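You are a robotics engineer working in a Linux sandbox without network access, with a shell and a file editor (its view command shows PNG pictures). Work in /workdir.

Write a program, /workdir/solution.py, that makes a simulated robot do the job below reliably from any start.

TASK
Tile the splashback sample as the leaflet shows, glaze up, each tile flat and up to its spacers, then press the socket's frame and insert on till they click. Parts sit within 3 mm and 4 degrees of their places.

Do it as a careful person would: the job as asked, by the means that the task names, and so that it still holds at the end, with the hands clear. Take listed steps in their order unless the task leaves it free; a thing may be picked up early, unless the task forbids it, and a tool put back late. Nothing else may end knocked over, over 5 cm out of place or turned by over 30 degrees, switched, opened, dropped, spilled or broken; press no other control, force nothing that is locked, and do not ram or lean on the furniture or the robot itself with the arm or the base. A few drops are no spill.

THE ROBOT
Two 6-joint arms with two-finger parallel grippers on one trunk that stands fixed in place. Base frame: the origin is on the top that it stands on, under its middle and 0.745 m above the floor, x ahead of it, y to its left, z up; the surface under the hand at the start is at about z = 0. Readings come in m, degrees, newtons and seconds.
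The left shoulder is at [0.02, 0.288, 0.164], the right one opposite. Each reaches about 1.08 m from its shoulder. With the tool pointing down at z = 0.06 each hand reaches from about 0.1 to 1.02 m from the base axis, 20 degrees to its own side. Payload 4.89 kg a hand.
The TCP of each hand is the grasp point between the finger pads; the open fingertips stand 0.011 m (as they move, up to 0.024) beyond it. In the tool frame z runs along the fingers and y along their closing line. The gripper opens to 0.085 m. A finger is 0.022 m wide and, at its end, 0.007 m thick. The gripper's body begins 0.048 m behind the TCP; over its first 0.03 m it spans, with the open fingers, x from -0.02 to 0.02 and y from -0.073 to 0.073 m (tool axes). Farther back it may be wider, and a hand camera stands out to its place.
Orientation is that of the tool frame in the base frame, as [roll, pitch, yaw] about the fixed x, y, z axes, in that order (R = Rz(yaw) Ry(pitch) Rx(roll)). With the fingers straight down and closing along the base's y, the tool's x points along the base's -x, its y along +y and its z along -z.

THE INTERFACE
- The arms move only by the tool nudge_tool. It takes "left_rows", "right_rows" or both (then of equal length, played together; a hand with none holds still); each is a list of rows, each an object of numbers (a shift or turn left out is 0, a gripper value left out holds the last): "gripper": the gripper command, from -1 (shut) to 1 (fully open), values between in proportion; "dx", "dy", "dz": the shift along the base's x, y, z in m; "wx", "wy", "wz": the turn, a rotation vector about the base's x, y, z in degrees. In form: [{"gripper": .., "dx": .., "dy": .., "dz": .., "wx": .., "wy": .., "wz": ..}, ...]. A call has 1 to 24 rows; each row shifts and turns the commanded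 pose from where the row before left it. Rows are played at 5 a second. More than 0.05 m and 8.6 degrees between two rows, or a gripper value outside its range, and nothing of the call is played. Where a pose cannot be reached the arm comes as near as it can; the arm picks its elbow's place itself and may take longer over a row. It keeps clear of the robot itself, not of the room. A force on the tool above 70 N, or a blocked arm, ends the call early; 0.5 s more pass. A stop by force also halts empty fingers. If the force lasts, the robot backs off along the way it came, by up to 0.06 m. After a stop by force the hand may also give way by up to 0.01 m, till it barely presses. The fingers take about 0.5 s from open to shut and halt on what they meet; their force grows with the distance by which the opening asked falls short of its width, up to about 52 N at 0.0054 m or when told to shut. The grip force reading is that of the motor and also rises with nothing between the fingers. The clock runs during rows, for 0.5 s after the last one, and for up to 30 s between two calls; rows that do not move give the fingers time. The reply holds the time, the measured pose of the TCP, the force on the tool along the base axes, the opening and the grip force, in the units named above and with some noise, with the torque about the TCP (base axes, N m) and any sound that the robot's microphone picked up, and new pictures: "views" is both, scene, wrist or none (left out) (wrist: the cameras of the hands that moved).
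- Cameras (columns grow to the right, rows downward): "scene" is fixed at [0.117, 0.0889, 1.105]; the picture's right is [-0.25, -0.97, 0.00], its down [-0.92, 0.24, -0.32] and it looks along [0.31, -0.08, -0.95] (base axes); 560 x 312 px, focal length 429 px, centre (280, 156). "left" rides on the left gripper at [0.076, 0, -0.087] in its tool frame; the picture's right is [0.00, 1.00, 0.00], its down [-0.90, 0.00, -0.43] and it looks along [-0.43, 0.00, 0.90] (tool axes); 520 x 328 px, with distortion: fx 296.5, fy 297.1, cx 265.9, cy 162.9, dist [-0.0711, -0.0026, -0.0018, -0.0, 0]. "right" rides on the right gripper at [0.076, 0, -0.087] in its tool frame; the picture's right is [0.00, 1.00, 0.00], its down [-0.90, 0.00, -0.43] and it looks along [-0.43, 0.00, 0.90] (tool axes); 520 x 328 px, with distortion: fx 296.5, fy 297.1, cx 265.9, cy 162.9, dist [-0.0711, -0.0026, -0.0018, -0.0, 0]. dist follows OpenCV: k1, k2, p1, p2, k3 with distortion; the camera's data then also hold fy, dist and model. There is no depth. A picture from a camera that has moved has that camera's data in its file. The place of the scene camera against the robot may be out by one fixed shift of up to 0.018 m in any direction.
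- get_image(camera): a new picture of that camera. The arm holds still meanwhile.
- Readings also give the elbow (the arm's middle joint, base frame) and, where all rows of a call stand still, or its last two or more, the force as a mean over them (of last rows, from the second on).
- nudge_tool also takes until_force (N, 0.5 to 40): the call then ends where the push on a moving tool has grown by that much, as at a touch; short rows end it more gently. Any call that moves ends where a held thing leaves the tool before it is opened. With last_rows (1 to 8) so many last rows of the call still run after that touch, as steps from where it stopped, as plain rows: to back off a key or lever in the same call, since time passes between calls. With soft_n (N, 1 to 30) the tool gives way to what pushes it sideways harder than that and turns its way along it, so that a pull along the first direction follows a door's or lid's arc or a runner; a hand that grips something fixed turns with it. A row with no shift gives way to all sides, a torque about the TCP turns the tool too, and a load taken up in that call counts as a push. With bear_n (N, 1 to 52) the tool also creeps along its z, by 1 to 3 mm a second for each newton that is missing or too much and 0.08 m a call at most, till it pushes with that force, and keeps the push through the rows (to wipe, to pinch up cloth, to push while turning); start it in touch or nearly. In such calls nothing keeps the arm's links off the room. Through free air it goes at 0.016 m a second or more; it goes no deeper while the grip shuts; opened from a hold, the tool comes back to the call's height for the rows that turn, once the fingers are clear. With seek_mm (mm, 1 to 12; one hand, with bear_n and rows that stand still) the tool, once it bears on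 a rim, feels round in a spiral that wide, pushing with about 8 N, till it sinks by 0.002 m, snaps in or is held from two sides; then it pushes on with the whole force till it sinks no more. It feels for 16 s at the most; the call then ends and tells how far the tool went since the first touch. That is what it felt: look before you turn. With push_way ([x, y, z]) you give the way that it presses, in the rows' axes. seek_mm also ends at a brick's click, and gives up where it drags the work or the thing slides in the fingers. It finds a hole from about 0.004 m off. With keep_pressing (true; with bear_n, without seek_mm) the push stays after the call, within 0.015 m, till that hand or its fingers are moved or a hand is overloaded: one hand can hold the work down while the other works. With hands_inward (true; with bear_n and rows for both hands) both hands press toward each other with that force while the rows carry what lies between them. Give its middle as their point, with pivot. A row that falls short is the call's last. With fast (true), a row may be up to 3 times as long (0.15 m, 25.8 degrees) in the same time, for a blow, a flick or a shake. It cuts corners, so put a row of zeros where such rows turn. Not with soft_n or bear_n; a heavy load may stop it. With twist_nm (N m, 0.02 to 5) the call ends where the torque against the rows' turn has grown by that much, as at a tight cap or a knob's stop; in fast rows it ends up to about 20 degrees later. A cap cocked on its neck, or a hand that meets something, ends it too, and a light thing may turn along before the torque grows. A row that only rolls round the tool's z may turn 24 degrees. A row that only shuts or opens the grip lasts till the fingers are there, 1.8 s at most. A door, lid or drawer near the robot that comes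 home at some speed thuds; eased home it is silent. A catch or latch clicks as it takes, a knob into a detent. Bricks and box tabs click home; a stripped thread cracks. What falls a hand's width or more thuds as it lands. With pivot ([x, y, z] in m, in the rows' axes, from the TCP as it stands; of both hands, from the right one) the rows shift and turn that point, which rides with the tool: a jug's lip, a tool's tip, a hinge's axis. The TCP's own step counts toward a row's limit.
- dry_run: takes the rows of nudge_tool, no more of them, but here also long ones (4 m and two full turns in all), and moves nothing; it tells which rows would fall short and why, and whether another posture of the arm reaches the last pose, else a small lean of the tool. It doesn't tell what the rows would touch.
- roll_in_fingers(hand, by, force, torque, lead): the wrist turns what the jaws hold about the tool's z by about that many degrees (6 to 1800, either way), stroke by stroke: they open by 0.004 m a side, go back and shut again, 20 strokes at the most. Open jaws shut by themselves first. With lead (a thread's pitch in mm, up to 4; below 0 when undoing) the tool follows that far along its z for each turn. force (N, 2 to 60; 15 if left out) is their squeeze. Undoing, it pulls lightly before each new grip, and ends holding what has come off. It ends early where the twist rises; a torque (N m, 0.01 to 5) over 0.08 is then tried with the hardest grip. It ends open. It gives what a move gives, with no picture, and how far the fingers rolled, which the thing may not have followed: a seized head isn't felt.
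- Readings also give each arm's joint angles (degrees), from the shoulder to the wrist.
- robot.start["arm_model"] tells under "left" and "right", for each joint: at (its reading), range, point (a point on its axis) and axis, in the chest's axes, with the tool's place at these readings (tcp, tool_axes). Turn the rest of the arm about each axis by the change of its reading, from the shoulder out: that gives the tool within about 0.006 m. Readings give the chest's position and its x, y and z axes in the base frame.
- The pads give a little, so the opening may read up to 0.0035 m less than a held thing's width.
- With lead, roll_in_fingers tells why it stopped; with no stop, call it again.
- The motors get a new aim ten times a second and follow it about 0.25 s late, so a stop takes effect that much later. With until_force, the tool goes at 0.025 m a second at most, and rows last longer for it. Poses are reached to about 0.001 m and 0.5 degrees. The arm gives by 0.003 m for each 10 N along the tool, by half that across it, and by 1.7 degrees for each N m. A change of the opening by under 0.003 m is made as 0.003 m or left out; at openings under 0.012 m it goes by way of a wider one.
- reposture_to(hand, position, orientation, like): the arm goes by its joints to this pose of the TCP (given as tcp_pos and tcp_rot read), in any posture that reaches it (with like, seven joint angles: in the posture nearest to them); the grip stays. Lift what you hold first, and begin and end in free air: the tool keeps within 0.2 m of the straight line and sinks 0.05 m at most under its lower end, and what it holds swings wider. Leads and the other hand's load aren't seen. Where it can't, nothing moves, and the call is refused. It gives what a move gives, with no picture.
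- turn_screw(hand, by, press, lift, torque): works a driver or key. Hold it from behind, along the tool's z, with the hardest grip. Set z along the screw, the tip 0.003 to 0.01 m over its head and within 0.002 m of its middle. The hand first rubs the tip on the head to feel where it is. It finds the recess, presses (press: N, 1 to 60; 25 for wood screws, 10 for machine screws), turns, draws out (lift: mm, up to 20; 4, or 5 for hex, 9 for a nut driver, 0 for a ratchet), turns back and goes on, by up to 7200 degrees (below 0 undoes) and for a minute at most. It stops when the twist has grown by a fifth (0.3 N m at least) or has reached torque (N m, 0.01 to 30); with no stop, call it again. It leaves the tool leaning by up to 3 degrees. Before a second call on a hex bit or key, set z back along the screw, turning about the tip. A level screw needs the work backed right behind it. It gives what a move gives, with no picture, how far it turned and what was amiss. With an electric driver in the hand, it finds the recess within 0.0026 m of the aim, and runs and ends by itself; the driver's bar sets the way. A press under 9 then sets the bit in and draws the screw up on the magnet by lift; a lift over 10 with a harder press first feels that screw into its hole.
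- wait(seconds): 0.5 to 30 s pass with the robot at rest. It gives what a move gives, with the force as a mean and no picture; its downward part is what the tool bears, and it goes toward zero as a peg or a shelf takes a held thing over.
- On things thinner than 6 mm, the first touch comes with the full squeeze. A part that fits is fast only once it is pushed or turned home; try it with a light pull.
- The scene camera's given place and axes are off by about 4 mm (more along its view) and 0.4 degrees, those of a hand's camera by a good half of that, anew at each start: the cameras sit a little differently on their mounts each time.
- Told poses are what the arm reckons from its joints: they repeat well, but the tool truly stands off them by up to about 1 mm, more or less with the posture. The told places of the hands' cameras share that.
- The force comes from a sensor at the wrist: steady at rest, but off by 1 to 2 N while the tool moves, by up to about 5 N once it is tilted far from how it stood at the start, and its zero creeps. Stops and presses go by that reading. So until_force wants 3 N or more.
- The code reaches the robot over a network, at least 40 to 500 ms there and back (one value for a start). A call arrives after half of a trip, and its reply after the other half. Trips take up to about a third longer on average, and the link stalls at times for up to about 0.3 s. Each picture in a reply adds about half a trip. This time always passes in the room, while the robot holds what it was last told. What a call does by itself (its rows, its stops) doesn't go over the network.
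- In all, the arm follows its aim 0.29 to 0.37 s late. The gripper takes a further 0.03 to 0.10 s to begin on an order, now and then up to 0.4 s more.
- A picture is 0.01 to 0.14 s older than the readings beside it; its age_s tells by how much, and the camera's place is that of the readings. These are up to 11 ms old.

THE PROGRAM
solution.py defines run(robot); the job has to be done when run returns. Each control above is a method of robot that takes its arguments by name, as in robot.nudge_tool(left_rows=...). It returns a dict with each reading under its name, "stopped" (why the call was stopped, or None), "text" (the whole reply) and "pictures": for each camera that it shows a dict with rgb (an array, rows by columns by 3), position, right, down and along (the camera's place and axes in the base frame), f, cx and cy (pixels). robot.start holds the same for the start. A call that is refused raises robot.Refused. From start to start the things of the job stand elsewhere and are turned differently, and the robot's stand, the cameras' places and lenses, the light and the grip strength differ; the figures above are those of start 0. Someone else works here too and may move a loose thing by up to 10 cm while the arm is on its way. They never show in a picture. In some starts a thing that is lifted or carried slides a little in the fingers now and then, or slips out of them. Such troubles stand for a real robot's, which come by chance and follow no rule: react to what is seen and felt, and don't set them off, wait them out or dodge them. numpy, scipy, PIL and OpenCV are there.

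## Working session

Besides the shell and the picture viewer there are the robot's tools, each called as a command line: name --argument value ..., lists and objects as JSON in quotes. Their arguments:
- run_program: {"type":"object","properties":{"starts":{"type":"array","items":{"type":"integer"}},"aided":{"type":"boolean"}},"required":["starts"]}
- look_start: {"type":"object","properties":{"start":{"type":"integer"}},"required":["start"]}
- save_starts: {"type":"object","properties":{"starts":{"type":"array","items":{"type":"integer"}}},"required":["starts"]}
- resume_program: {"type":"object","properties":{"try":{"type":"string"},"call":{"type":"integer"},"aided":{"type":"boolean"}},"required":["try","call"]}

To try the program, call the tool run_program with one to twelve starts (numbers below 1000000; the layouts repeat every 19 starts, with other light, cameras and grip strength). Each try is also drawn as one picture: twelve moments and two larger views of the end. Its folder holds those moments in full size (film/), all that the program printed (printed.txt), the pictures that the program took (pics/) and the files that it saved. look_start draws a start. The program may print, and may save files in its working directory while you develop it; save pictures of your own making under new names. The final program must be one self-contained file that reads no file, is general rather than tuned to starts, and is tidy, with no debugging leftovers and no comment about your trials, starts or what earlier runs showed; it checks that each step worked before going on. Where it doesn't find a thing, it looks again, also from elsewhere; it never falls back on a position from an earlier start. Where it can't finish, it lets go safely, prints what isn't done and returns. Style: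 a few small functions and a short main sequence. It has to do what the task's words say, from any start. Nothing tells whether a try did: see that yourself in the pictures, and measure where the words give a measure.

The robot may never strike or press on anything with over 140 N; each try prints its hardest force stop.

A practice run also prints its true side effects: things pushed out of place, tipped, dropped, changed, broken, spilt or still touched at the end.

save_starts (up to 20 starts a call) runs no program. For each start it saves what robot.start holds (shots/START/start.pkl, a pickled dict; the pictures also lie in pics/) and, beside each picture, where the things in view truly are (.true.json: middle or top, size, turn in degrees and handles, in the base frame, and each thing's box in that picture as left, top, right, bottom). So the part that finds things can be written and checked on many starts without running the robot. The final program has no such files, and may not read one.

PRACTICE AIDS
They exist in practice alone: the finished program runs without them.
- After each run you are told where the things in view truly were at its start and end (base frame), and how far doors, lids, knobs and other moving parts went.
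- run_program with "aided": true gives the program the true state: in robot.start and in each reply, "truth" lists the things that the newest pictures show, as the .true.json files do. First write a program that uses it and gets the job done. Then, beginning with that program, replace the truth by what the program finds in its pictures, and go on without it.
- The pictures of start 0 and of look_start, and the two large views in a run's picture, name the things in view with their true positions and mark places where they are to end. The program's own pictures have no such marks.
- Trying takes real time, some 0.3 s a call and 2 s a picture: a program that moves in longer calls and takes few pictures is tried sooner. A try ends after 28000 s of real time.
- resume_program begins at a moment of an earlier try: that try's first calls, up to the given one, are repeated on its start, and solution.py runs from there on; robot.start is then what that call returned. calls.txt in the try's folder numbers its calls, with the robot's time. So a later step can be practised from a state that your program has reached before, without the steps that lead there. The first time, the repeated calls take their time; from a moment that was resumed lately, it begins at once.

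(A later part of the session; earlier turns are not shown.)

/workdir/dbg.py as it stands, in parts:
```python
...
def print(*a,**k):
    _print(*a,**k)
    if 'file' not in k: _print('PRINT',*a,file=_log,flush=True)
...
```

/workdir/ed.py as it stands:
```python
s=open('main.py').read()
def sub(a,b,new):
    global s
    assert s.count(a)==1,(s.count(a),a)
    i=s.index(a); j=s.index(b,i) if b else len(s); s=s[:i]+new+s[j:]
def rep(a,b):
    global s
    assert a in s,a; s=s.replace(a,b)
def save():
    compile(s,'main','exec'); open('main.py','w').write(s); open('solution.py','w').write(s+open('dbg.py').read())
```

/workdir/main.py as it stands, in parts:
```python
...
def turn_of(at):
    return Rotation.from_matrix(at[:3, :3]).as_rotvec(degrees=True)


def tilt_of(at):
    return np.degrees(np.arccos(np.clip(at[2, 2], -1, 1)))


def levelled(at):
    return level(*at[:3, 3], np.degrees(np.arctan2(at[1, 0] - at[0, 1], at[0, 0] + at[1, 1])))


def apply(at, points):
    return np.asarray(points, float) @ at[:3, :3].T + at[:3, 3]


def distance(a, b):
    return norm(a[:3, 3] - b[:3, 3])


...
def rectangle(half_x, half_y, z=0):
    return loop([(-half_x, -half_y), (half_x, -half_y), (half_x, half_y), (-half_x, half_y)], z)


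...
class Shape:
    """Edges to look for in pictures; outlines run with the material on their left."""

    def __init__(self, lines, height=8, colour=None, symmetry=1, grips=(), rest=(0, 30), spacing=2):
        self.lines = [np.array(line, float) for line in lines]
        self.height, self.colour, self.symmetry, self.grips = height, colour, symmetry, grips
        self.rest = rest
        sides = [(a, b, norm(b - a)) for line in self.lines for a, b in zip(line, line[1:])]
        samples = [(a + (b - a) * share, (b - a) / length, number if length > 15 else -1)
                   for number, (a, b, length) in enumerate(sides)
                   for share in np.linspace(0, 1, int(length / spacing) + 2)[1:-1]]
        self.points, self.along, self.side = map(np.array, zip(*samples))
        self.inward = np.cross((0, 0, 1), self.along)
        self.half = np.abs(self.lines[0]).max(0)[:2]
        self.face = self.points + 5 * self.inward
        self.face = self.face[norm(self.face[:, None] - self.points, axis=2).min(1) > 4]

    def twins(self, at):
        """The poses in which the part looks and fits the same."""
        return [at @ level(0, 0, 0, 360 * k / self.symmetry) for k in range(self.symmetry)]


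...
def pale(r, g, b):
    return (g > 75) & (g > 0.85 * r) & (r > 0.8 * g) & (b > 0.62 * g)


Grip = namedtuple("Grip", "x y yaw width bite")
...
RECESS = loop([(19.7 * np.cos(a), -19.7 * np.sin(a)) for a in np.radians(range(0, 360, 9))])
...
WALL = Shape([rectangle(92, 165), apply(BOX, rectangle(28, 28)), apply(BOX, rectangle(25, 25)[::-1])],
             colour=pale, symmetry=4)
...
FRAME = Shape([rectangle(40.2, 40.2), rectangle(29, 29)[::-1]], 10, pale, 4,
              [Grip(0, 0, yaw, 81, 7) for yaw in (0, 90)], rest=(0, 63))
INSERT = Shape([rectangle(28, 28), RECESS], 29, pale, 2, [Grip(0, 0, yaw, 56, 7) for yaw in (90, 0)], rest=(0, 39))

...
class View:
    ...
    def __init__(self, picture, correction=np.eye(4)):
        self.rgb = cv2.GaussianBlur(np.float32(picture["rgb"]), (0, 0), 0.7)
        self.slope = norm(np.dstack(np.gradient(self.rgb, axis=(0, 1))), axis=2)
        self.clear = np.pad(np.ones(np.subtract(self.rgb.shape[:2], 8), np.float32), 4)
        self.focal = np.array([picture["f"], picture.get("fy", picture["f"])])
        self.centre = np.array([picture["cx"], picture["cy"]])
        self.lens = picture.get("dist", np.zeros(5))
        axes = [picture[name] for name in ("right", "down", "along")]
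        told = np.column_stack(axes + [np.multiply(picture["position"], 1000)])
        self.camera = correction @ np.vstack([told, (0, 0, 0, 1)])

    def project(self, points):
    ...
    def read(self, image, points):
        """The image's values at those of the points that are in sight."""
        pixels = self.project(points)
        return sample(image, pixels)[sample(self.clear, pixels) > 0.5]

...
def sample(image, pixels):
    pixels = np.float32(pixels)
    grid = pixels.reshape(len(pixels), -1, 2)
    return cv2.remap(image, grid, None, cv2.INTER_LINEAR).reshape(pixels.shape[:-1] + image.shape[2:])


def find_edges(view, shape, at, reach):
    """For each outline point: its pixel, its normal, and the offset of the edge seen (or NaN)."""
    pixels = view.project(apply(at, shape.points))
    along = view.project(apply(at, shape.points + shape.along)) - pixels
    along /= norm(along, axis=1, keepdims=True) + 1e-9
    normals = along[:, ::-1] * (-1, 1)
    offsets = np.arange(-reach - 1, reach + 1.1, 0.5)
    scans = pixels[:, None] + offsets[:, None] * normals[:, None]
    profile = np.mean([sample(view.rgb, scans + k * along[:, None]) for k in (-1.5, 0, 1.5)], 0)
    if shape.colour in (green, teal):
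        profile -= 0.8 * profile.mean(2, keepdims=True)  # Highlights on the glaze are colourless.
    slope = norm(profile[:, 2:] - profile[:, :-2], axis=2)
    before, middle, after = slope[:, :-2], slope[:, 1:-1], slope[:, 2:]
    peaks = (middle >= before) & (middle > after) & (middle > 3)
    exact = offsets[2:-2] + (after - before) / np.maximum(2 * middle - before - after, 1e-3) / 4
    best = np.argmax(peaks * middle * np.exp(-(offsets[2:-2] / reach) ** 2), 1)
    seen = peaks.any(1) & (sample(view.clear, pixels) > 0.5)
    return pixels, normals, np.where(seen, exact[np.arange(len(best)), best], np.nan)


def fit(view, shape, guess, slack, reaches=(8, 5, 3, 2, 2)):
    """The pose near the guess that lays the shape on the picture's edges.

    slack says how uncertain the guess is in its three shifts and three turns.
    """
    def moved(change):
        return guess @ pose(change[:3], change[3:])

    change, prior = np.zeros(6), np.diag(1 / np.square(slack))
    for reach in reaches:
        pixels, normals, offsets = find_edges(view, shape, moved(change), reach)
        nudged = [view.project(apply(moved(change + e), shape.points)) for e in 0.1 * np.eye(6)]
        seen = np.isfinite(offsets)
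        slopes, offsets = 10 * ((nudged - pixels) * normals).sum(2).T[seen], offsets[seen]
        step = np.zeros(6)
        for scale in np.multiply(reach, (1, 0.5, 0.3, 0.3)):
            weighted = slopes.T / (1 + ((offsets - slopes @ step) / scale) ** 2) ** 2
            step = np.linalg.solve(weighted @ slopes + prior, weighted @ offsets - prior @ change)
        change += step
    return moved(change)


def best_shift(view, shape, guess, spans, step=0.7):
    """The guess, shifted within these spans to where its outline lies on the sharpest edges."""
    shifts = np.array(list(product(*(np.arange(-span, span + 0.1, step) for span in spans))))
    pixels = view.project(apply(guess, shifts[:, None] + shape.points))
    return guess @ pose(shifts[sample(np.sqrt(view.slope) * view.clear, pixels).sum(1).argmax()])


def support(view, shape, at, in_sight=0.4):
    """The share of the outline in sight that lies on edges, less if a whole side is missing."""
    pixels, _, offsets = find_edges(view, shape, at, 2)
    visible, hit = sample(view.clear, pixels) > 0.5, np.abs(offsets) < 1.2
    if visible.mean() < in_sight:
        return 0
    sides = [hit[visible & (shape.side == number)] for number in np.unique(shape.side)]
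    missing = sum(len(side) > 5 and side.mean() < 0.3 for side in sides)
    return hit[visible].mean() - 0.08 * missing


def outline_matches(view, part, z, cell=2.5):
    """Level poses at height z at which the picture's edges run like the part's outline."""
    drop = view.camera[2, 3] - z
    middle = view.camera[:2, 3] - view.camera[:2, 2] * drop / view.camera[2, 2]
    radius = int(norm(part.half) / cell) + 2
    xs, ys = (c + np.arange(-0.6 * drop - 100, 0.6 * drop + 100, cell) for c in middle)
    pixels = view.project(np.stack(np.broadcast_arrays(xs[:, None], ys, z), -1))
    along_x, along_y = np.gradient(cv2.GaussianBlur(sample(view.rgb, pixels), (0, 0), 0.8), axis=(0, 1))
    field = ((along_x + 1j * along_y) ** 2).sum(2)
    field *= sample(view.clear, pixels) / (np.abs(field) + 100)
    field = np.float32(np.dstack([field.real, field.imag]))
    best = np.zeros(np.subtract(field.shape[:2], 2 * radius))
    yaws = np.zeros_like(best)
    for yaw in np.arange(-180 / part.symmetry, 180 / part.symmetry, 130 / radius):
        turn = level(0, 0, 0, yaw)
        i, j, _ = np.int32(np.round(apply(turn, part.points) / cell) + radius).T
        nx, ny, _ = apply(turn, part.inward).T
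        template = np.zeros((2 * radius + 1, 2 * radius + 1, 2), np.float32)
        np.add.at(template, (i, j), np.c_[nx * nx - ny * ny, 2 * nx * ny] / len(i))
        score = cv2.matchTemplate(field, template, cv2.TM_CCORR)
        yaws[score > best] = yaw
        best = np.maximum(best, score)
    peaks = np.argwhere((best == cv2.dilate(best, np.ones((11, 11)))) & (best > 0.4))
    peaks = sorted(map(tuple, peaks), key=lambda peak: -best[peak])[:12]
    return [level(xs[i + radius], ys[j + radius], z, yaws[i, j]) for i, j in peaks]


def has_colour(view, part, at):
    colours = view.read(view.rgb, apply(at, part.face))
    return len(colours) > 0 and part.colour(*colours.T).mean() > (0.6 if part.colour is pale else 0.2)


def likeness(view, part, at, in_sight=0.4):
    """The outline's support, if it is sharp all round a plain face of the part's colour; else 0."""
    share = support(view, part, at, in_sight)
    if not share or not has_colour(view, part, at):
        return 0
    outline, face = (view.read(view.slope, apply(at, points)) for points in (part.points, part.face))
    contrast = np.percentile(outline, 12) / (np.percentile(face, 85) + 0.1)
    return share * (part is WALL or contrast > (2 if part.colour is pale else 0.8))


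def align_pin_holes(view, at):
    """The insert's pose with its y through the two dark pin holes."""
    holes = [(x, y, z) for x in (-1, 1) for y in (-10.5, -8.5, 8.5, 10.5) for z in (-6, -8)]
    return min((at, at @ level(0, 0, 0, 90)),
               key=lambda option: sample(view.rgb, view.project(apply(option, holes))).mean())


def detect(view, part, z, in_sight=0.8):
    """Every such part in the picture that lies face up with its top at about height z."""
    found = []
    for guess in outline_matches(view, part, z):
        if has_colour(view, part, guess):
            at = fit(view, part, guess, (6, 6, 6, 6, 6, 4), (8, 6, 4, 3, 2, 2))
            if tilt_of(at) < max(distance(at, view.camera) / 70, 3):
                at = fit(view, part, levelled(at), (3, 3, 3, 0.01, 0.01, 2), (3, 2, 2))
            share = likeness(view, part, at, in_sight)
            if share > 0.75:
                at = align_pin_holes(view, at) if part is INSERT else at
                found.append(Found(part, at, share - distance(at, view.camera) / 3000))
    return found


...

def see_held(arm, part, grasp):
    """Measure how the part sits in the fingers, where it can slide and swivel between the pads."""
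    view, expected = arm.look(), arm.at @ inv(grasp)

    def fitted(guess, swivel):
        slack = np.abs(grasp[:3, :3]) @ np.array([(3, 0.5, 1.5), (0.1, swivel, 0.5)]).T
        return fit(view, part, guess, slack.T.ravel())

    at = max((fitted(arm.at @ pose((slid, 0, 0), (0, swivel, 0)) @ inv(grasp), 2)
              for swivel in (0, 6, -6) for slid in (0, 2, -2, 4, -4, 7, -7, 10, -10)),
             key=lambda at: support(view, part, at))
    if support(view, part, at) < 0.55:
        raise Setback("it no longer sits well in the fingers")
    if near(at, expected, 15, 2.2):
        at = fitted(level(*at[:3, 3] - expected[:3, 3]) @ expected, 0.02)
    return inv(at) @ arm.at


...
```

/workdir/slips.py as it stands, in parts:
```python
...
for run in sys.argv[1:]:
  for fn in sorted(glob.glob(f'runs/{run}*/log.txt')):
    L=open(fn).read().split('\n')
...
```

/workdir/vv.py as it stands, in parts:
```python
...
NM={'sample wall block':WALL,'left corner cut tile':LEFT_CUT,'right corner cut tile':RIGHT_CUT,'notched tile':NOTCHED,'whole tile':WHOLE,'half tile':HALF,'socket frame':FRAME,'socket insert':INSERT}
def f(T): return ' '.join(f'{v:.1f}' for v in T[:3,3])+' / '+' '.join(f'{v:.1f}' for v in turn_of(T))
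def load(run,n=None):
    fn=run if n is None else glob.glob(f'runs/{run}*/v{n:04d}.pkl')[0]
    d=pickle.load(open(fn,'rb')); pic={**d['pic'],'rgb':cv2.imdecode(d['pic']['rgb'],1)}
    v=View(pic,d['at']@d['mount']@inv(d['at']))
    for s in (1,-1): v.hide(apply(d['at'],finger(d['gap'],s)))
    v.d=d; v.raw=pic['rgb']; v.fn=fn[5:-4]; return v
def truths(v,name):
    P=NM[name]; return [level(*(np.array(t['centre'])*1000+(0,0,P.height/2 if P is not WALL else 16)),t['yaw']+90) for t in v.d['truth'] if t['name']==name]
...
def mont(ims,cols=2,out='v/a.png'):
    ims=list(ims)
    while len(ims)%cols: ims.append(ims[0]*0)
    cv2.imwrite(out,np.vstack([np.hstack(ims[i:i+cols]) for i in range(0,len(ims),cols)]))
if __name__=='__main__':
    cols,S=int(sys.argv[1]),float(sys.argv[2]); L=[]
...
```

run_program --starts '[21,23,24,25,26,27,28,29,30,31,32,33]' --aided true

```text
start 21: the program ran to its end; ended at 89 s after 76 calls; force stops 0; side effects: none; picture: runs/015_start21/film.png
truly, at the start (base frame, m): sample wall block middle [0.395, -0.034, 0.04], turned -87.0 degrees; left corner cut tile middle [0.428, 0.272, 0.02], turned -87.0 degrees; right corner cut tile middle [0.456, -0.337, 0.02], turned -87.0 degrees; whole tile middle [0.343, 0.269, 0.02], turned -87.0 degrees; notched tile middle [0.371, -0.341, 0.02], turned -87.0 degrees; half tile middle [0.256, 0.32, 0.02], turned -87.0 degrees; half tile middle [0.261, 0.21, 0.02], turned -87.0 degrees; half tile middle [0.283, -0.29, 0.02], turned -87.0 degrees; half tile middle [0.288, -0.4, 0.02], turned -87.0 degrees; socket frame middle [0.144, 0.223, 0.01], turned 63.0 degrees; socket insert middle [0.223, 0.124, 0.024], turned -178.0 degrees; splashback leaflet middle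 [0.643, -0.04, 0.133], turned -90.0 degrees; tiling kit board middle [0.352, -0.036, 0.016], turned -87.0 degrees
truly, at the end (base frame, m): sample wall block middle [0.395, -0.034, 0.04], turned -87.0 degrees; left corner cut tile middle [0.428, 0.272, 0.02], turned -87.0 degrees; right corner cut tile middle [0.456, -0.337, 0.02], turned -87.0 degrees; whole tile middle [0.343, 0.269, 0.02], turned -87.0 degrees; notched tile middle [0.371, -0.341, 0.02], turned -87.0 degrees; half tile middle [0.256, 0.32, 0.02], turned -87.0 degrees; half tile middle [0.261, 0.21, 0.02], turned -87.0 degrees; socket frame middle [0.144, 0.223, 0.01], turned 63.0 degrees; socket insert middle [0.223, 0.124, 0.024], turned -178.0 degrees; tiling kit board middle [0.352, -0.036, 0.016], turned -87.0 degrees; splashback leaflet middle [0.643, -0.04, 0.133], turned -90.0 degrees

start 23: the program ran to its end; ended at 109 s after 76 calls; force stops 0; side effects: none; picture: runs/015_start23/film.png
truly, at the start (base frame, m): sample wall block middle [0.428, 0.06, 0.04], turned -90.0 degrees; left corner cut tile middle [0.475, 0.365, 0.02], turned -90.0 degrees; right corner cut tile middle [0.475, -0.245, 0.02], turned -90.0 degrees; whole tile middle [0.39, 0.365, 0.02], turned -90.0 degrees; notched tile middle [0.39, -0.245, 0.02], turned -90.0 degrees; half tile middle [0.305, 0.42, 0.02], turned -90.0 degrees; half tile middle [0.305, 0.31, 0.02], turned -90.0 degrees; half tile middle [0.305, -0.19, 0.02], turned -90.0 degrees; half tile middle [0.305, -0.3, 0.02], turned -90.0 degrees; socket frame middle [0.168, 0.293, 0.005], turned -64.0 degrees; socket insert middle [0.25, -0.084, 0.024], turned -140.0 degrees; splashback leaflet middle [0.643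, 0.06, 0.133], turned -90.0 degrees; tiling kit board middle [0.385, 0.06, 0.016], turned -90.0 degrees
truly, at the end (base frame, m): sample wall block middle [0.428, 0.06, 0.04], turned -90.0 degrees; left corner cut tile middle [0.475, 0.365, 0.02], turned -90.0 degrees; right corner cut tile middle [0.475, -0.245, 0.02], turned -90.0 degrees; whole tile middle [0.39, 0.365, 0.02], turned -90.0 degrees; notched tile middle [0.39, -0.245, 0.02], turned -90.0 degrees; half tile middle [0.305, 0.42, 0.02], turned -90.0 degrees; half tile middle [0.305, 0.31, 0.02], turned -90.0 degrees; half tile middle [0.305, -0.19, 0.02], turned -90.0 degrees; half tile middle [0.305, -0.3, 0.02], turned -90.0 degrees; socket frame middle [0.168, 0.293, 0.005], turned -64.0 degrees; socket insert middle [0.25, -0.084, 0.024], turned -140.0 degrees; tiling kit board middle [0.385, 0.06, 0.016], turned -90.0 degrees; splashback leaflet middle [0.643, 0.06, 0.133], turned -90.0 degrees

start 24: the program ran to its end; ended at 91 s after 84 calls; force stops 0; side effects: none; picture: runs/015_start24/film.png
truly, at the start (base frame, m): sample wall block middle [0.378, 0.06, 0.04], turned -90.0 degrees; left corner cut tile middle [0.425, 0.365, 0.02], turned -90.0 degrees; right corner cut tile middle [0.425, -0.245, 0.02], turned -90.0 degrees; whole tile middle [0.34, 0.365, 0.02], turned -90.0 degrees; notched tile middle [0.34, -0.245, 0.02], turned -90.0 degrees; half tile middle [0.255, 0.42, 0.02], turned -90.0 degrees; half tile middle [0.255, 0.31, 0.02], turned -90.0 degrees; half tile middle [0.255, -0.19, 0.02], turned -90.0 degrees; half tile middle [0.255, -0.3, 0.02], turned -90.0 degrees; socket frame middle [0.156, 0.069, 0.011], turned 42.0 degrees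; socket insert middle [0.142, -0.134, 0.015], turned 53.0 degrees; splashback leaflet middle [0.604, -0.003, 0.133], turned -93.0 degrees; tiling kit board middle [0.335, 0.06, 0.016], turned -90.0 degrees
truly, at the end (base frame, m): sample wall block middle [0.378, 0.06, 0.04], turned -90.0 degrees; left corner cut tile middle [0.425, 0.365, 0.02], turned -90.0 degrees; right corner cut tile middle [0.425, -0.245, 0.02], turned -90.0 degrees; whole tile middle [0.34, 0.365, 0.02], turned -90.0 degrees; notched tile middle [0.34, -0.245, 0.02], turned -90.0 degrees; half tile middle [0.255, 0.42, 0.02], turned -90.0 degrees; half tile middle [0.255, 0.31, 0.02], turned -90.0 degrees; half tile middle [0.255, -0.19, 0.02], turned -90.0 degrees; half tile middle [0.255, -0.3, 0.02], turned -90.0 degrees; socket frame middle [0.156, 0.069, 0.011], turned 42.0 degrees; socket insert middle [0.142, -0.134, 0.015], turned 53.0 degrees; tiling kit board middle [0.335, 0.06, 0.016], turned -90.0 degrees

start 25: the program ran to its end; ended at 103 s after 72 calls; force stops 0; side effects: none; picture: runs/015_start25/film.png
truly, at the start (base frame, m): sample wall block middle [0.403, -0.048, 0.04], turned -91.0 degrees; left corner cut tile middle [0.455, 0.256, 0.02], turned -91.0 degrees; right corner cut tile middle [0.445, -0.353, 0.02], turned -91.0 degrees; whole tile middle [0.37, 0.258, 0.02], turned -91.0 degrees; notched tile middle [0.36, -0.352, 0.02], turned -91.0 degrees; half tile middle [0.286, 0.314, 0.02], turned -91.0 degrees; half tile middle [0.284, 0.204, 0.02], turned -91.0 degrees; half tile middle [0.276, -0.296, 0.02], turned -91.0 degrees; half tile middle [0.274, -0.406, 0.02], turned -91.0 degrees; socket frame middle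 [0.19, 0.279, 0.012], turned 158.0 degrees; socket insert middle [0.18, -0.263, 0.02], turned -61.0 degrees; splashback leaflet middle [0.64, -0.038, 0.133], turned -90.0 degrees; tiling kit board middle [0.36, -0.047, 0.016], turned -91.0 degrees
truly, at the end (base frame, m): sample wall block middle [0.403, -0.048, 0.04], turned -91.0 degrees; left corner cut tile middle [0.455, 0.256, 0.02], turned -91.0 degrees; right corner cut tile middle [0.445, -0.353, 0.02], turned -91.0 degrees; whole tile middle [0.37, 0.258, 0.02], turned -91.0 degrees; notched tile middle [0.36, -0.352, 0.02], turned -91.0 degrees; half tile middle [0.286, 0.314, 0.02], turned -91.0 degrees; half tile middle [0.284, 0.204, 0.02], turned -91.0 degrees; half tile middle [0.276, -0.296, 0.02], turned -91.0 degrees; half tile middle [0.274, -0.406, 0.02], turned -91.0 degrees; socket frame middle [0.19, 0.279, 0.012], turned 158.0 degrees; socket insert middle [0.18, -0.263, 0.02], turned -61.0 degrees; tiling kit board middle [0.36, -0.047, 0.016], turned -91.0 degrees

start 26: the program ran to its end; ended at 98 s after 84 calls; force stops 0; side effects: none; picture: runs/015_start26/film.png
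truly, at the start (base frame, m): sample wall block middle [0.428, 0.06, 0.04], turned -90.0 degrees; left corner cut tile middle [0.475, 0.365, 0.02], turned -90.0 degrees; right corner cut tile middle [0.475, -0.245, 0.02], turned -90.0 degrees; whole tile middle [0.39, 0.365, 0.02], turned -90.0 degrees; notched tile middle [0.39, -0.245, 0.02], turned -90.0 degrees; half tile middle [0.305, 0.42, 0.02], turned -90.0 degrees; half tile middle [0.305, 0.31, 0.02], turned -90.0 degrees; half tile middle [0.305, -0.19, 0.02], turned -90.0 degrees; half tile middle [0.305, -0.3, 0.02], turned -90.0 degrees; socket frame middle [0.219, 0.134, 0.012], turned 12.0 degrees; socket insert middle [0.182, -0.048, 0.015], turned -46.0 degrees; splashback leaflet middle [0.648, 0.066, 0.133], turned -89.0 degrees; tiling kit board middle [0.385, 0.06, 0.016], turned -90.0 degrees
truly, at the end (base frame, m): sample wall block middle [0.428, 0.06, 0.04], turned -90.0 degrees; left corner cut tile middle [0.475, 0.365, 0.02], turned -90.0 degrees; right corner cut tile middle [0.475, -0.245, 0.02], turned -90.0 degrees; whole tile middle [0.39, 0.365, 0.02], turned -90.0 degrees; notched tile middle [0.39, -0.245, 0.02], turned -90.0 degrees; half tile middle [0.305, 0.42, 0.02], turned -90.0 degrees; half tile middle [0.305, 0.31, 0.02], turned -90.0 degrees; half tile middle [0.305, -0.19, 0.02], turned -90.0 degrees; socket frame middle [0.219, 0.134, 0.012], turned 12.0 degrees; socket insert middle [0.182, -0.048, 0.015], turned -46.0 degrees; tiling kit board middle [0.385, 0.06, 0.016], turned -90.0 degrees

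start 27: the program ran to its end; ended at 139 s after 89 calls; force stops 0; side effects: none; picture: runs/015_start27/film.png
truly, at the start (base frame, m): sample wall block middle [0.378, 0.01, 0.04], turned -90.0 degrees; left corner cut tile middle [0.425, 0.315, 0.02], turned -90.0 degrees; right corner cut tile middle [0.425, -0.295, 0.02], turned -90.0 degrees; whole tile middle [0.34, 0.315, 0.02], turned -90.0 degrees; notched tile middle [0.34, -0.295, 0.02], turned -90.0 degrees; half tile middle [0.255, 0.37, 0.02], turned -90.0 degrees; half tile middle [0.255, 0.26, 0.02], turned -90.0 degrees; half tile middle [0.255, -0.24, 0.02], turned -90.0 degrees; half tile middle [0.255, -0.35, 0.02], turned -90.0 degrees; socket frame middle [0.1, 0.176, 0.005], turned 79.0 degrees; socket insert middle [0.154, -0.077, 0.019], turned 97.0 degrees; splashback leaflet middle [0.6, -0.02, 0.133], turned -90.0 degrees; tiling kit board middle [0.335, 0.01, 0.016], turned -90.0 degrees
truly, at the end (base frame, m): sample wall block middle [0.378, 0.01, 0.04], turned -90.0 degrees; left corner cut tile middle [0.425, 0.315, 0.02], turned -90.0 degrees; right corner cut tile middle [0.425, -0.295, 0.02], turned -90.0 degrees; whole tile middle [0.34, 0.315, 0.02], turned -90.0 degrees; notched tile middle [0.34, -0.295, 0.02], turned -90.0 degrees; half tile middle [0.255, 0.26, 0.02], turned -90.0 degrees; half tile middle [0.255, -0.24, 0.02], turned -90.0 degrees; half tile middle [0.255, -0.35, 0.02], turned -90.0 degrees; socket frame middle [0.113, 0.098, 0.005], turned 77.0 degrees; socket insert middle [0.154, -0.077, 0.019], turned 97.0 degrees; tiling kit board middle [0.335, 0.01, 0.016], turned -90.0 degrees

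start 28: the program ran to its end; ended at 97 s after 89 calls; force stops 0; side effects: none; picture: runs/015_start28/film.png
truly, at the start (base frame, m): sample wall block middle [0.428, 0.06, 0.04], turned -90.0 degrees; left corner cut tile middle [0.475, 0.365, 0.02], turned -90.0 degrees; right corner cut tile middle [0.475, -0.245, 0.02], turned -90.0 degrees; whole tile middle [0.39, 0.365, 0.02], turned -90.0 degrees; notched tile middle [0.39, -0.245, 0.02], turned -90.0 degrees; half tile middle [0.305, 0.42, 0.02], turned -90.0 degrees; half tile middle [0.305, 0.31, 0.02], turned -90.0 degrees; half tile middle [0.305, -0.19, 0.02], turned -90.0 degrees; half tile middle [0.305, -0.3, 0.02], turned -90.0 degrees; socket frame middle [0.208, 0.068, 0.011], turned 119.0 degrees; socket insert middle [0.27, -0.098, 0.024], turned 78.0 degrees; splashback leaflet middle [0.659, 0.036, 0.133], turned -89.0 degrees; tiling kit board middle [0.385, 0.06, 0.016], turned -90.0 degrees
truly, at the end (base frame, m): sample wall block middle [0.428, 0.06, 0.04], turned -90.0 degrees; left corner cut tile middle [0.475, 0.365, 0.02], turned -90.0 degrees; right corner cut tile middle [0.475, -0.245, 0.02], turned -90.0 degrees; whole tile middle [0.39, 0.365, 0.02], turned -90.0 degrees; notched tile middle [0.39, -0.245, 0.02], turned -90.0 degrees; half tile middle [0.305, 0.42, 0.02], turned -90.0 degrees; half tile middle [0.305, -0.19, 0.02], turned -90.0 degrees; half tile middle [0.305, -0.3, 0.02], turned -90.0 degrees; socket frame middle [0.129, 0.031, 0.005], turned 122.0 degrees; socket insert middle [0.27, -0.098, 0.024], turned 78.0 degrees; tiling kit board middle [0.385, 0.06, 0.016], turned -90.0 degrees

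start 29: the program ran to its end; ended at 139 s after 84 calls; force stops 0; side effects: none; picture: runs/015_start29/film.png
truly, at the start (base frame, m): sample wall block middle [0.412, 0.043, 0.04], turned -91.0 degrees; left corner cut tile middle [0.466, 0.347, 0.02], turned -91.0 degrees; right corner cut tile middle [0.452, -0.263, 0.02], turned -91.0 degrees; whole tile middle [0.381, 0.349, 0.02], turned -91.0 degrees; notched tile middle [0.367, -0.261, 0.02], turned -91.0 degrees; half tile middle [0.297, 0.406, 0.02], turned -91.0 degrees; half tile middle [0.294, 0.296, 0.02], turned -91.0 degrees; half tile middle [0.283, -0.204, 0.02], turned -91.0 degrees; half tile middle [0.281, -0.314, 0.02], turned -91.0 degrees; socket frame middle [0.228, 0.129, 0.014], turned -118.0 degrees; socket insert middle [0.183, -0.156, 0.019], turned 18.0 degrees; splashback leaflet middle [0.653, 0.017, 0.133], turned -90.0 degrees; tiling kit board middle [0.369, 0.044, 0.016], turned -91.0 degrees
truly, at the end (base frame, m): sample wall block middle [0.412, 0.043, 0.04], turned -91.0 degrees; left corner cut tile middle [0.466, 0.347, 0.02], turned -91.0 degrees; right corner cut tile middle [0.452, -0.263, 0.02], turned -91.0 degrees; whole tile middle [0.381, 0.349, 0.02], turned -91.0 degrees; notched tile middle [0.367, -0.261, 0.02], turned -91.0 degrees; half tile middle [0.297, 0.406, 0.02], turned -91.0 degrees; half tile middle [0.294, 0.296, 0.02], turned -91.0 degrees; half tile middle [0.283, -0.204, 0.02], turned -91.0 degrees; half tile middle [0.281, -0.314, 0.02], turned -91.0 degrees; socket frame middle [0.228, 0.129, 0.014], turned -118.0 degrees; socket insert middle [0.183, -0.156, 0.019], turned 18.0 degrees; tiling kit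 board middle [0.369, 0.044, 0.016], turned -91.0 degrees

start 30: the program ran to its end; ended at 97 s after 84 calls; force stops 0; side effects: none; picture: runs/015_start30/film.png
truly, at the start (base frame, m): sample wall block middle [0.378, 0.01, 0.04], turned -90.0 degrees; left corner cut tile middle [0.425, 0.315, 0.02], turned -90.0 degrees; right corner cut tile middle [0.425, -0.295, 0.02], turned -90.0 degrees; whole tile middle [0.34, 0.315, 0.02], turned -90.0 degrees; notched tile middle [0.34, -0.295, 0.02], turned -90.0 degrees; half tile middle [0.255, 0.37, 0.02], turned -90.0 degrees; half tile middle [0.255, 0.26, 0.02], turned -90.0 degrees; half tile middle [0.255, -0.35, 0.02], turned -90.0 degrees; socket frame middle [0.156, 0.143, 0.011], turned -131.0 degrees
truly, at the end (base frame, m): sample wall block middle [0.378, 0.01, 0.04], turned -90.0 degrees; right corner cut tile middle [0.425, -0.295, 0.02], turned -90.0 degrees; whole tile middle [0.34, 0.315, 0.02], turned -90.0 degrees; notched tile middle [0.34, -0.295, 0.02], turned -90.0 degrees; half tile middle [0.255, 0.37, 0.02], turned -90.0 degrees; half tile middle [0.255, 0.26, 0.02], turned -90.0 degrees; half tile middle [0.255, -0.24, 0.02], turned -90.0 degrees; half tile middle [0.255, -0.35, 0.02], turned -90.0 degrees; socket frame middle [0.156, 0.143, 0.011], turned -131.0 degrees; socket insert middle [0.175, -0.104, 0.023], turned -115.0 degrees; tiling kit board middle [0.335, 0.01, 0.016], turned -90.0 degrees

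start 31: the program ran to its end; ended at 105 s after 84 calls; force stops 0; side effects: none; picture: runs/015_start31/film.png
truly, at the start (base frame, m): sample wall block middle [0.378, 0.06, 0.04], turned -90.0 degrees; left corner cut tile middle [0.425, 0.365, 0.02], turned -90.0 degrees; right corner cut tile middle [0.425, -0.245, 0.02], turned -90.0 degrees; whole tile middle [0.34, 0.365, 0.02], turned -90.0 degrees; notched tile middle [0.34, -0.245, 0.02], turned -90.0 degrees; half tile middle [0.255, 0.42, 0.02], turned -90.0 degrees; half tile middle [0.255, 0.31, 0.02], turned -90.0 degrees; half tile middle [0.255, -0.19, 0.02], turned -90.0 degrees; half tile middle [0.255, -0.3, 0.02], turned -90.0 degrees; socket frame middle [0.228, 0.21, 0.014], turned 87.0 degrees; socket insert middle [0.162, -0.09, 0.02], turned 110.0 degrees; splashback leaflet middle [0.608, 0.031, 0.133], turned -91.0 degrees; tiling kit board middle [0.335, 0.06, 0.016], turned -90.0 degrees
truly, at the end (base frame, m): sample wall block middle [0.378, 0.06, 0.04], turned -90.0 degrees; left corner cut tile middle [0.425, 0.365, 0.02], turned -90.0 degrees; right corner cut tile middle [0.425, -0.245, 0.02], turned -90.0 degrees; whole tile middle [0.34, 0.365, 0.02], turned -90.0 degrees; notched tile middle [0.34, -0.245, 0.02], turned -90.0 degrees; half tile middle [0.255, 0.42, 0.02], turned -90.0 degrees; half tile middle [0.255, 0.31, 0.02], turned -90.0 degrees; half tile middle [0.255, -0.19, 0.02], turned -90.0 degrees; socket frame middle [0.228, 0.21, 0.014], turned 87.0 degrees; socket insert middle [0.162, -0.09, 0.02], turned 110.0 degrees; tiling kit board middle [0.335, 0.06, 0.016], turned -90.0 degrees

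start 32: the program ran to its end; ended at 90 s after 84 calls; force stops 0; side effects: none; picture: runs/015_start32/film.png
truly, at the start (base frame, m): sample wall block middle [0.428, 0.11, 0.04], turned -90.0 degrees; left corner cut tile middle [0.475, 0.415, 0.02], turned -90.0 degrees; right corner cut tile middle [0.475, -0.195, 0.02], turned -90.0 degrees; whole tile middle [0.39, 0.415, 0.02], turned -90.0 degrees; notched tile middle [0.39, -0.195, 0.02], turned -90.0 degrees; half tile middle [0.305, 0.47, 0.02], turned -90.0 degrees; half tile middle [0.305, 0.36, 0.02], turned -90.0 degrees; half tile middle [0.305, -0.14, 0.02], turned -90.0 degrees; half tile middle [0.305, -0.25, 0.02], turned -90.0 degrees; socket frame middle [0.222, 0.163, 0.013], turned 87.0 degrees; socket insert middle [0.181, -0.055, 0.015], turned 54.0 degrees; splashback leaflet middle [0.647, 0.141, 0.133], turned -90.0 degrees; tiling kit board middle [0.385, 0.11, 0.016], turned -90.0 degrees
truly, at the end (base frame, m): sample wall block middle [0.428, 0.11, 0.04], turned -90.0 degrees; left corner cut tile middle [0.475, 0.415, 0.02], turned -90.0 degrees; right corner cut tile middle [0.475, -0.195, 0.02], turned -90.0 degrees; whole tile middle [0.39, 0.415, 0.02], turned -90.0 degrees; notched tile middle [0.39, -0.195, 0.02], turned -90.0 degrees; half tile middle [0.305, 0.47, 0.02], turned -90.0 degrees; half tile middle [0.305, 0.36, 0.02], turned -90.0 degrees; half tile middle [0.305, -0.14, 0.02], turned -90.0 degrees; half tile middle [0.305, -0.25, 0.02], turned -90.0 degrees; socket frame middle [0.222, 0.163, 0.013], turned 87.0 degrees; socket insert middle [0.181, -0.055, 0.015], turned 54.0 degrees; tiling kit board middle [0.385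, 0.11, 0.016], turned -90.0 degrees

start 33: the program ran to its end; ended at 102 s after 80 calls; force stops 0; side effects: none; picture: runs/015_start33/film.png
truly, at the start (base frame, m): sample wall block middle [0.413, 0.049, 0.04], turned -92.0 degrees; left corner cut tile middle [0.468, 0.353, 0.02], turned -92.0 degrees; right corner cut tile middle [0.452, -0.257, 0.02], turned -92.0 degrees; whole tile middle [0.383, 0.355, 0.02], turned -92.0 degrees; notched tile middle [0.367, -0.255, 0.02], turned -92.0 degrees; half tile middle [0.299, 0.412, 0.02], turned -92.0 degrees; half tile middle [0.296, 0.302, 0.02], turned -92.0 degrees; half tile middle [0.283, -0.197, 0.02], turned -92.0 degrees; half tile middle [0.28, -0.307, 0.02], turned -92.0 degrees; socket frame middle [0.175, 0.247, 0.01], turned 126.0 degrees; socket insert middle [0.248, -0.073, 0.024], turned -169.0 degrees; splashback leaflet middle [0.649, 0.058, 0.133], turned -91.0 degrees; tiling kit board middle [0.37, 0.05, 0.016], turned -92.0 degrees
truly, at the end (base frame, m): sample wall block middle [0.413, 0.049, 0.04], turned -92.0 degrees; left corner cut tile middle [0.468, 0.353, 0.02], turned -92.0 degrees; right corner cut tile middle [0.452, -0.257, 0.02], turned -92.0 degrees; whole tile middle [0.383, 0.355, 0.02], turned -92.0 degrees; notched tile middle [0.367, -0.255, 0.02], turned -92.0 degrees; half tile middle [0.299, 0.412, 0.02], turned -92.0 degrees; half tile middle [0.296, 0.302, 0.02], turned -92.0 degrees; half tile middle [0.283, -0.197, 0.02], turned -92.0 degrees; half tile middle [0.28, -0.307, 0.02], turned -92.0 degrees; socket frame middle [0.175, 0.247, 0.01], turned 126.0 degrees; socket insert middle [0.248, -0.073, 0.024],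 turned -169.0 degrees; tiling kit board middle [0.37, 0.05, 0.016], turned -92.0 degrees; splashback leaflet middle [0.649, 0.058, 0.133], turned -91.0 degrees
```

```bash
cd /workdir; for s in 27 28; do grep -B3 "TRUE socket frame" runs/015_start$s/log.txt | grep -E "^#|frame" | cut -c1-120; done; grep -h "see calibrate" runs/015*/log.txt | awk '{printf "%s ",$4}'
cat > ev.py <<'EOF'
"""detect() against the truth on all saved views; usage: ev.py runs parts"""
from vv import *
import re, multiprocessing as mp, collections
cv2.setNumThreads(1)
def kinds(fn):
    txt=open(fn[:fn.rindex('/')]+'/log.txt').read(); n=int(fn[-8:-4])
    m=re.search(rf'^#{n} get_image (.*)',txt,re.M); return m[1] if m else '?'
def job(a):
    fn,names=a; k=kinds(fn)
    if 'see_held' in k or 'inspect' in k or k.startswith('look<pick'): return []
    v=load(fn); out=[]; z=v.d['at'][2,3]
    if z<95 or 135<z<300: return []
    far=z>200
    for name in names:
        P=NM[name]; T=truths(v,name); tt=[t for t in v.d['truth'] if t['name']==name]
        mine=[(a,t) for a,t in zip(T,tt) if len(v.read(v.slope,apply(a,P.points)))>(0.9 if far else 0.7)*len(P.points) and (far or norm((a-v.d['at'])[:2,3])<30)]
        if not far and not mine: continue
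        F=[o for h in ((22,64) if far else (mine[0][0][2,3],22)) for o in detect(v,P,h,0.8 if far else 0.6)]
        cen=lambda o:apply(o.at,(0,0,-P.height/2))
        for a,t in mine:
            c=np.array(t['centre'])*1000; G=[o for o in F if norm((cen(o)-c)[:2])<25]
            if not G: out.append((name,far,'MISS',v.fn,t['tilt'])); continue
            o=max(G,key=lambda o:o.score); ey=(turn_of(levelled(o.at))[2]-t['yaw']-90+180/P.symmetry)%(360/P.symmetry)-180/P.symmetry
            out.append((name,far,'ok',v.fn,np.r_[norm((cen(o)-c)[:2]),(cen(o)-c)[2],ey,tilt_of(o.at)-t['tilt'],o.score*10]))
        for o in F:
            if all(norm((cen(o)-np.array(t['centre'])*1000)[:2])>25 for t in tt): out.append((name,far,'FALSE',v.fn,f(o.at),round(o.score,2)))
    return out
if __name__=='__main__':
    names=[n for n in NM if n!='sample wall block' and any(k in n for k in sys.argv[2].split(','))]
    fns=[fn for r in sys.argv[1].split(',') for fn in sorted(glob.glob(f'runs/{r}*/v*.pkl'))]
    with mp.Pool(2) as p: R=sum(p.map(job,[(fn,names) for fn in fns],4),[])
    for name in names:
        for far in (True,False):
            S=[r for r in R if r[0]==name and r[1]==far]; ok=[r for r in S if r[2]=='ok']
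            if not S: continue
            E=np.array([r[4] for r in ok]); print(name,'far' if far else 'near',dict(collections.Counter(r[2] for r in S)),'rms',np.sqrt((E**2).mean(0)),'minscore',E[:,4].min().round(1))
            lim=(8,12,5,12) if far else (2,2.5,2,3)
            bad=[r for r in S if r[2]!='ok' or (np.abs(r[4][:4])>lim).any()]
            for r in bad[:int(sys.argv[3]) if len(sys.argv)>3 else 8]: print('    ',*r[2:])
EOF
time python3 ev.py 014,015 socket 6
```

```text
   TRUE socket frame (0.1, 0.176, 0.005) 79.0 0
#41 t61.4 go<<module> l2  [100.  176.2 139.9] [180.   0.  79.] F [-0.1 -0.1 -0.2] g 85.3 0.1  
#42 t63.3 go<<module> l4  [ 99.8 175.6  41.7] [180.   0.  79.] F [0.2 0.  0.2] g 85.3 0.1  
#43 get_image look<lk
   TRUE socket frame (0.113, 0.098, 0.005) 77.0 0
   TRUE socket frame (0.208, 0.068, 0.011) 119.0 7
#41 t41.7 go<<module> l2  [208.   67.8 139.7] [179.9  -0.2 119.1] F [-0.3  0.2 -0.8] g 85.2 0.1  
#42 t43.2 go<<module> l4  [208.1  68.   48.3] [180.    0.1 118.6] F [-0.1  0.4  0. ] g 85.2 0.0  
#43 get_image look<lk
   TRUE socket frame (0.129, 0.031, 0.005) 122.0 0
0.90 0.90 0.90 0.90 0.90 0.90 0.91 0.90 0.90 0.90 0.95 0.90 0.90 0.90 0.91 0.92 0.90 0.90 0.90 0.90 0.91 0.90 0.90 0.90 socket frame far {'ok': 58, 'MISS': 8, 'FALSE': 1} rms [1.4 2.8 0.3 2.  8.5] minscore 7.1
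     MISS 014_start1/v0517 0
     MISS 014_start1/v0566 0
     MISS 014_start1/v0586 0
     MISS 015_start21/v0060 5
     MISS 015_start21/v0063 5
     MISS 015_start24/v0065 6
socket frame near {'ok': 24} rms [0.7 0.8 0.3 0.3 9. ] minscore 8.1
socket insert far {'ok': 41, 'MISS': 25} rms [3.6 5.7 0.4 1.3 8.5] minscore 8.0
     MISS 014_start1/v0028 14
     MISS 014_start1/v0292 14
     MISS 014_start1/v0295 14
     MISS 014_start1/v0395 14
     MISS 014_start1/v0398 14
     MISS 014_start1/v0500 13
socket insert near {'ok': 32} rms [1.  1.3 0.3 2.7 9. ] minscore 8.1
     ok 014_start3/v0457 [ 0.5 -0.2  0.2  5.1  8.5]
     ok 014_start3/v0463 [ 0.5 -0.7  0.1  5.2  8.5]
     ok 014_start3/v0492 [ 0.3 -0.3  0.2  4.9  8.5]
     ok 014_start3/v0498 [ 0.3 -0.2  0.1  5.4  8.5]
     ok 015_start21/v0075 [ 0.9  0.1 -0.4  5.4  8.3]
     ok 015_start27/v0083 [ 2.4  3.3 -0.7  2.   8.1]
real	1m4.376s
user	2m6.693s
sys	0m0.256s
```

```bash
cd /workdir && python3 - <<'EOF'
from ed import *
rep('''    def __init__(self, lines, height=8, colour=None, symmetry=1, grips=(), rest=(0, 30), spacing=2):
        self.lines = [np.array(line, float) for line in lines]
        self.height, self.colour, self.symmetry, self.grips = height, colour, symmetry, grips
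        self.rest = rest
''','''    def __init__(self, lines, height=8, colour=None, symmetry=1, grips=(), rest=(0, 30), skirt=0,
                 spacing=2):
        self.lines = [np.array(line, float) for line in lines]
        self.height, self.colour, self.symmetry = height, colour, symmetry
        self.grips, self.rest, self.skirt = grips, rest, skirt
''')
rep('''    def twins(self, at):''','''    def silhouette(self, view, at):
        """The outline's points; where the camera sees a side face, those of its lower edge."""
        eye = apply(inv(at), view.camera[:3, 3])
        showing = (((self.points - eye) * self.inward).sum(1) > 0) & (self.side >= 0)
        return self.points - np.outer(showing, (0, 0, self.skirt))

    def twins(self, at):''')
rep("return (g > 75) &","return (g > 45) &")
rep('''for yaw in (0, 90)], rest=(0, 63))
INSERT = Shape([rectangle(28, 28), RECESS], 29, pale, 2, [Grip(0, 0, yaw, 56, 7) for yaw in (90, 0)], rest=(0, 39))''',
'''for yaw in (0, 90)], rest=(0, 63), skirt=8)
INSERT = Shape([rectangle(28, 28), RECESS], 29, pale, 2,
               [Grip(0, 0, yaw, 56, 7) for yaw in (90, 0)], rest=(0, 39), skirt=8)''')
rep('''        self.clear = np.pad(''','''        self.blown = cv2.erode(np.float32(self.rgb.min(2) > 240), np.ones((3, 3)))
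        self.clear = np.pad(''')
rep('''    pixels = view.project(apply(at, shape.points))
    along = view.project(apply(at, shape.points + shape.along)) - pixels
''','''    points = shape.silhouette(view, at)
    pixels = view.project(apply(at, points))
    along = view.project(apply(at, points + shape.along)) - pixels
''')
rep('''        nudged = [view.project(apply(moved(change + e), shape.points)) for e in 0.1 * np.eye(6)]
''','''        points = shape.silhouette(view, moved(change))
        nudged = [view.project(apply(moved(change + e), points)) for e in 0.1 * np.eye(6)]
''')
rep("shifts[:, None] + shape.points))","shifts[:, None] + shape.silhouette(view, guess)))")
sub("def support(","def outline_matches",'''def support(view, shape, at, in_sight=0.4):
    """The share of the outline in sight that lies on edges, less if a whole side is missing."""
    pixels, _, offsets = find_edges(view, shape, at, 2)
    visible, hit = sample(view.clear, pixels) > 0.5, np.clip(1.7 - np.abs(offsets), 0, 1)
    telling, hit = visible & (sample(view.blown, pixels) < 0.5), np.nan_to_num(hit)
    if visible.mean() < in_sight or telling.mean() < in_sight / 2:
        return 0
    sides = [hit[telling & (shape.side == number)] for number in np.unique(shape.side)]
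    missing = sum(len(side) > 5 and side.mean() < 0.3 for side in sides)
    return hit[telling].mean() - 0.08 * missing


''')
sub("def likeness(","def align_pin_holes",'''def likeness(view, part, at, in_sight=0.4):
    """The outline's support, if it is sharp all round a plain face of the part's colour; else 0."""
    share = support(view, part, at, in_sight)
    if not share or not has_colour(view, part, at):
        return 0
    sides = apply(at, part.silhouette(view, at)[part.side >= 0])
    outline = np.append(view.read(view.slope + 255 * view.blown, sides), 255)
    face = view.read(view.slope, apply(at, part.face))
    contrast = np.percentile(outline, 12) / (np.percentile(face, 85) + 0.1)
    return share * (part is WALL or contrast > (2 if part.colour is pale else 0.8))


''')
rep("(6, 6, 6, 6, 6, 4), (8, 6, 4, 3, 2, 2))","(10, 10, 15, 6, 6, 4), (8, 6, 4, 3, 2, 2))")
rep("(3, 3, 3, 0.01, 0.01, 2), (3, 2, 2))\n            share","(6, 6, 10, 0.01, 0.01, 2), (3, 2, 2))\n            share")
save()
EOF
cat > why.py <<'EOF'
from vv import *
name=[n for n in NM if sys.argv[1] in n][0]; P=NM[name]; L=[]
for a in sys.argv[2:]:
  r,ns=a.split(':')
  for n in ns.split(','):
    v=load(r,int(n))
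    for T in truths(v,name):
      if len(v.read(v.slope,apply(T,P.points)))<0.7*len(P.points): continue
      G=[g for g in outline_matches(v,P,22) if norm((g-T)[:2,3])<20]; it=[]
      if not G: print(v.fn,'no outline match')
      for g in G[:1]:
        at=fit(v,P,g,(10,10,15,6,6,4),(8,6,4,3,2,2)); s0=support(v,P,at)
        if tilt_of(at) < max(distance(at, v.camera) / 70, 3): at = fit(v, P, levelled(at), (6, 6, 10, 0.01, 0.01, 2), (3, 2, 2))
        o=v.read(v.slope+255*v.blown,apply(at,P.silhouette(v,at)[P.side>=0])); fc=v.read(v.slope,apply(at,P.face))
        print(v.fn,f(at),'col',has_colour(v,P,g),has_colour(v,P,at),np.median(v.read(v.rgb,apply(at,P.face)),0),'sup',round(s0,2),round(support(v,P,at),2),'con',np.percentile(o,[12,50]),np.percentile(fc,[50,85])); it=[(P,at)]
      c=v.project(T[:3,3]); R=int(np.abs(v.project(apply(T,P.points))-c).max()*1.3)+3; S=150/R
      im=cv2.warpAffine(v.raw[:,:,::-1],np.float32([[S,0,150-S*c[0]],[0,S,150-S*c[1]]]),(300,300),flags=cv2.INTER_CUBIC)
      for P_,at in it:
        for u in (v.project(apply(at,P.silhouette(v,at)))-c)*S+150: cv2.circle(im,(int(round(u[0])),int(round(u[1]))),0,(0,0,255),1)
      cv2.putText(im,v.fn,(3,14),0,0.45,(0,255,255),1); L.append(im)
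mont(L,min(5,len(L)))
EOF
python3 ev.py 014,015 socket 16
```

```text
socket frame far {'MISS': 34, 'ok': 32, 'FALSE': 6} rms [3.2 5.4 0.5 5.3 7.3] minscore 6.3
     MISS 014_start1/v0031 6
     MISS 014_start1/v0497 0
     MISS 014_start1/v0517 0
     MISS 014_start1/v0520 0
     FALSE 014_start1/v0520 530.7 224.8 -9.3 / 7.5 14.0 6.2 0.78
     FALSE 014_start1/v0520 385.0 221.0 -4.9 / 7.0 7.8 2.9 0.72
     MISS 014_start1/v0549 0
     MISS 014_start1/v0586 0
     FALSE 014_start1/v0586 382.8 -31.2 9.9 / 8.7 14.2 3.5 0.69
     MISS 014_start1/v0589 0
     FALSE 014_start1/v0615 369.7 -70.9 3.7 / -9.5 -26.3 2.8 0.62
     FALSE 014_start1/v0615 368.8 191.7 6.4 / 11.0 -27.4 -2.8 0.69
     FALSE 014_start1/v0632 377.0 -10.7 -12.9 / 10.6 10.3 3.2 0.61
     MISS 014_start3/v0025 0
     MISS 014_start3/v0515 0
     MISS 014_start3/v0518 0
socket frame near {'ok': 19, 'MISS': 5} rms [0.8 0.9 0.3 0.3 8. ] minscore 6.9
     MISS 015_start21/v0070 5
     MISS 015_start27/v0038 0
     MISS 015_start27/v0088 0
     MISS 015_start28/v0088 0
     MISS 015_start31/v0038 0
socket insert far {'ok': 65, 'FALSE': 135, 'MISS': 1} rms [6.9 9.8 0.8 2.9 8.2] minscore 6.3
     ok 014_start1/v0022 [ 16.8 -22.3  -4.   -3.7   7.7]
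     FALSE 014_start1/v0022 301.4 312.6 -28.1 / 0.0 0.0 -0.0 0.76
     FALSE 014_start1/v0022 301.4 287.2 -27.5 / -0.0 0.0 -90.1 0.81
     FALSE 014_start1/v0022 301.4 312.6 -28.0 / 0.0 0.0 -0.1 0.76
     FALSE 014_start1/v0022 301.5 287.6 -26.3 / -0.0 0.0 -90.1 0.8
     FALSE 014_start1/v0031 196.7 -137.6 14.6 / 1.3 -8.5 49.8 0.71
     FALSE 014_start1/v0034 196.5 -135.4 15.8 / -7.6 -6.0 51.1 0.71
     FALSE 014_start1/v0034 301.4 -200.7 -27.2 / 0.0 0.0 -90.4 0.6
     FALSE 014_start1/v0034 301.8 -174.1 -24.8 / 0.0 0.0 -90.2 0.66
     FALSE 014_start1/v0034 228.2 -145.7 87.8 / -0.7 -9.8 -38.7 0.7
     FALSE 014_start1/v0283 301.5 -176.7 -21.4 / 0.0 -0.0 0.0 0.78
     FALSE 014_start1/v0283 301.7 -301.0 -21.3 / -0.0 0.0 -90.0 0.81
     FALSE 014_start1/v0283 301.7 -153.4 -20.3 / -0.0 -0.0 -0.2 0.8
     FALSE 014_start1/v0283 301.7 -275.7 -21.6 / -0.0 0.0 -89.9 0.82
     FALSE 014_start1/v0283 301.4 -301.8 -17.4 / 7.1 -3.0 -90.3 0.81
     FALSE 014_start1/v0283 301.8 -177.3 -19.2 / 0.0 0.0 0.2 0.78
socket insert near {'ok': 32, 'FALSE': 1} rms [0.7 1.  0.3 1.5 9.3] minscore 8.0
     ok 015_start21/v0040 [ 1.8 -2.2 -0.1  5.   8. ]
     FALSE 015_start27/v0083 124.4 61.2 39.0 / -1.6 4.6 78.9 0.72
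     ok 015_start28/v0048 [ 0.  -2.9 -0.1  6.6  8.5]
```

```bash
cd /workdir && python3 why.py frame 014_start1:31,497 014_start3:25 015_start21:70,60 015_start27:38,88 015_start28:88 015_start31:38 015_start24:65
```

```text
014_start1/v0031 195.6 -138.4 10.5 / 5.6 -5.0 -39.8 col True True [254.1 254.2 251.6] sup 0.6 0.6 con [28.6 65. ] [1.6 5.9]
014_start1/v0497 no outline match
014_start3/v0025 237.0 56.8 16.6 / -0.0 0.0 -12.7 col True True [248.  242.6 229.4] sup 0.9 0.53 con [13.  75.5] [ 5.2 61.7]
015_start21/v0070 143.4 222.6 14.4 / 1.1 -4.9 -27.0 col True True [154.3 152.8 150.4] sup 0.74 0.74 con [20.3 36.5] [1.1 1.6]
015_start21/v0060 136.9 231.5 3.2 / 2.0 -7.8 -28.0 col True True [223.  222.1 219. ] sup 0.44 0.44 con [17.2 41.9] [ 6.4 38. ]
015_start27/v0038 99.3 175.2 8.9 / -0.0 0.0 -11.3 col True True [201.1 194.3 182.8] sup 0.66 0.66 con [18.  41.5] [1.9 2.9]
015_start27/v0088 112.9 99.7 9.4 / -3.1 0.1 -12.6 col True True [153.5 145.6 133.4] sup 0.72 0.72 con [ 4.3 36.3] [1.2 2. ]
015_start28/v0088 129.1 30.4 9.2 / -0.0 0.0 32.2 col True True [207.4 197.  185. ] sup 0.6 0.6 con [14.7 43.4] [1.6 2.5]
015_start31/v0038 227.8 209.7 18.0 / 0.0 0.0 -3.2 col True True [148.9 147.7 145.1] sup 0.47 0.46 con [21.4 45.3] [2.3 3.8]
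015_start24/v0065 153.2 71.4 16.6 / 1.0 -11.3 -48.3 col True True [242.8 229.3 214.7] sup 0.94 0.94 con [19.4 69. ] [ 2.  56.2]
```

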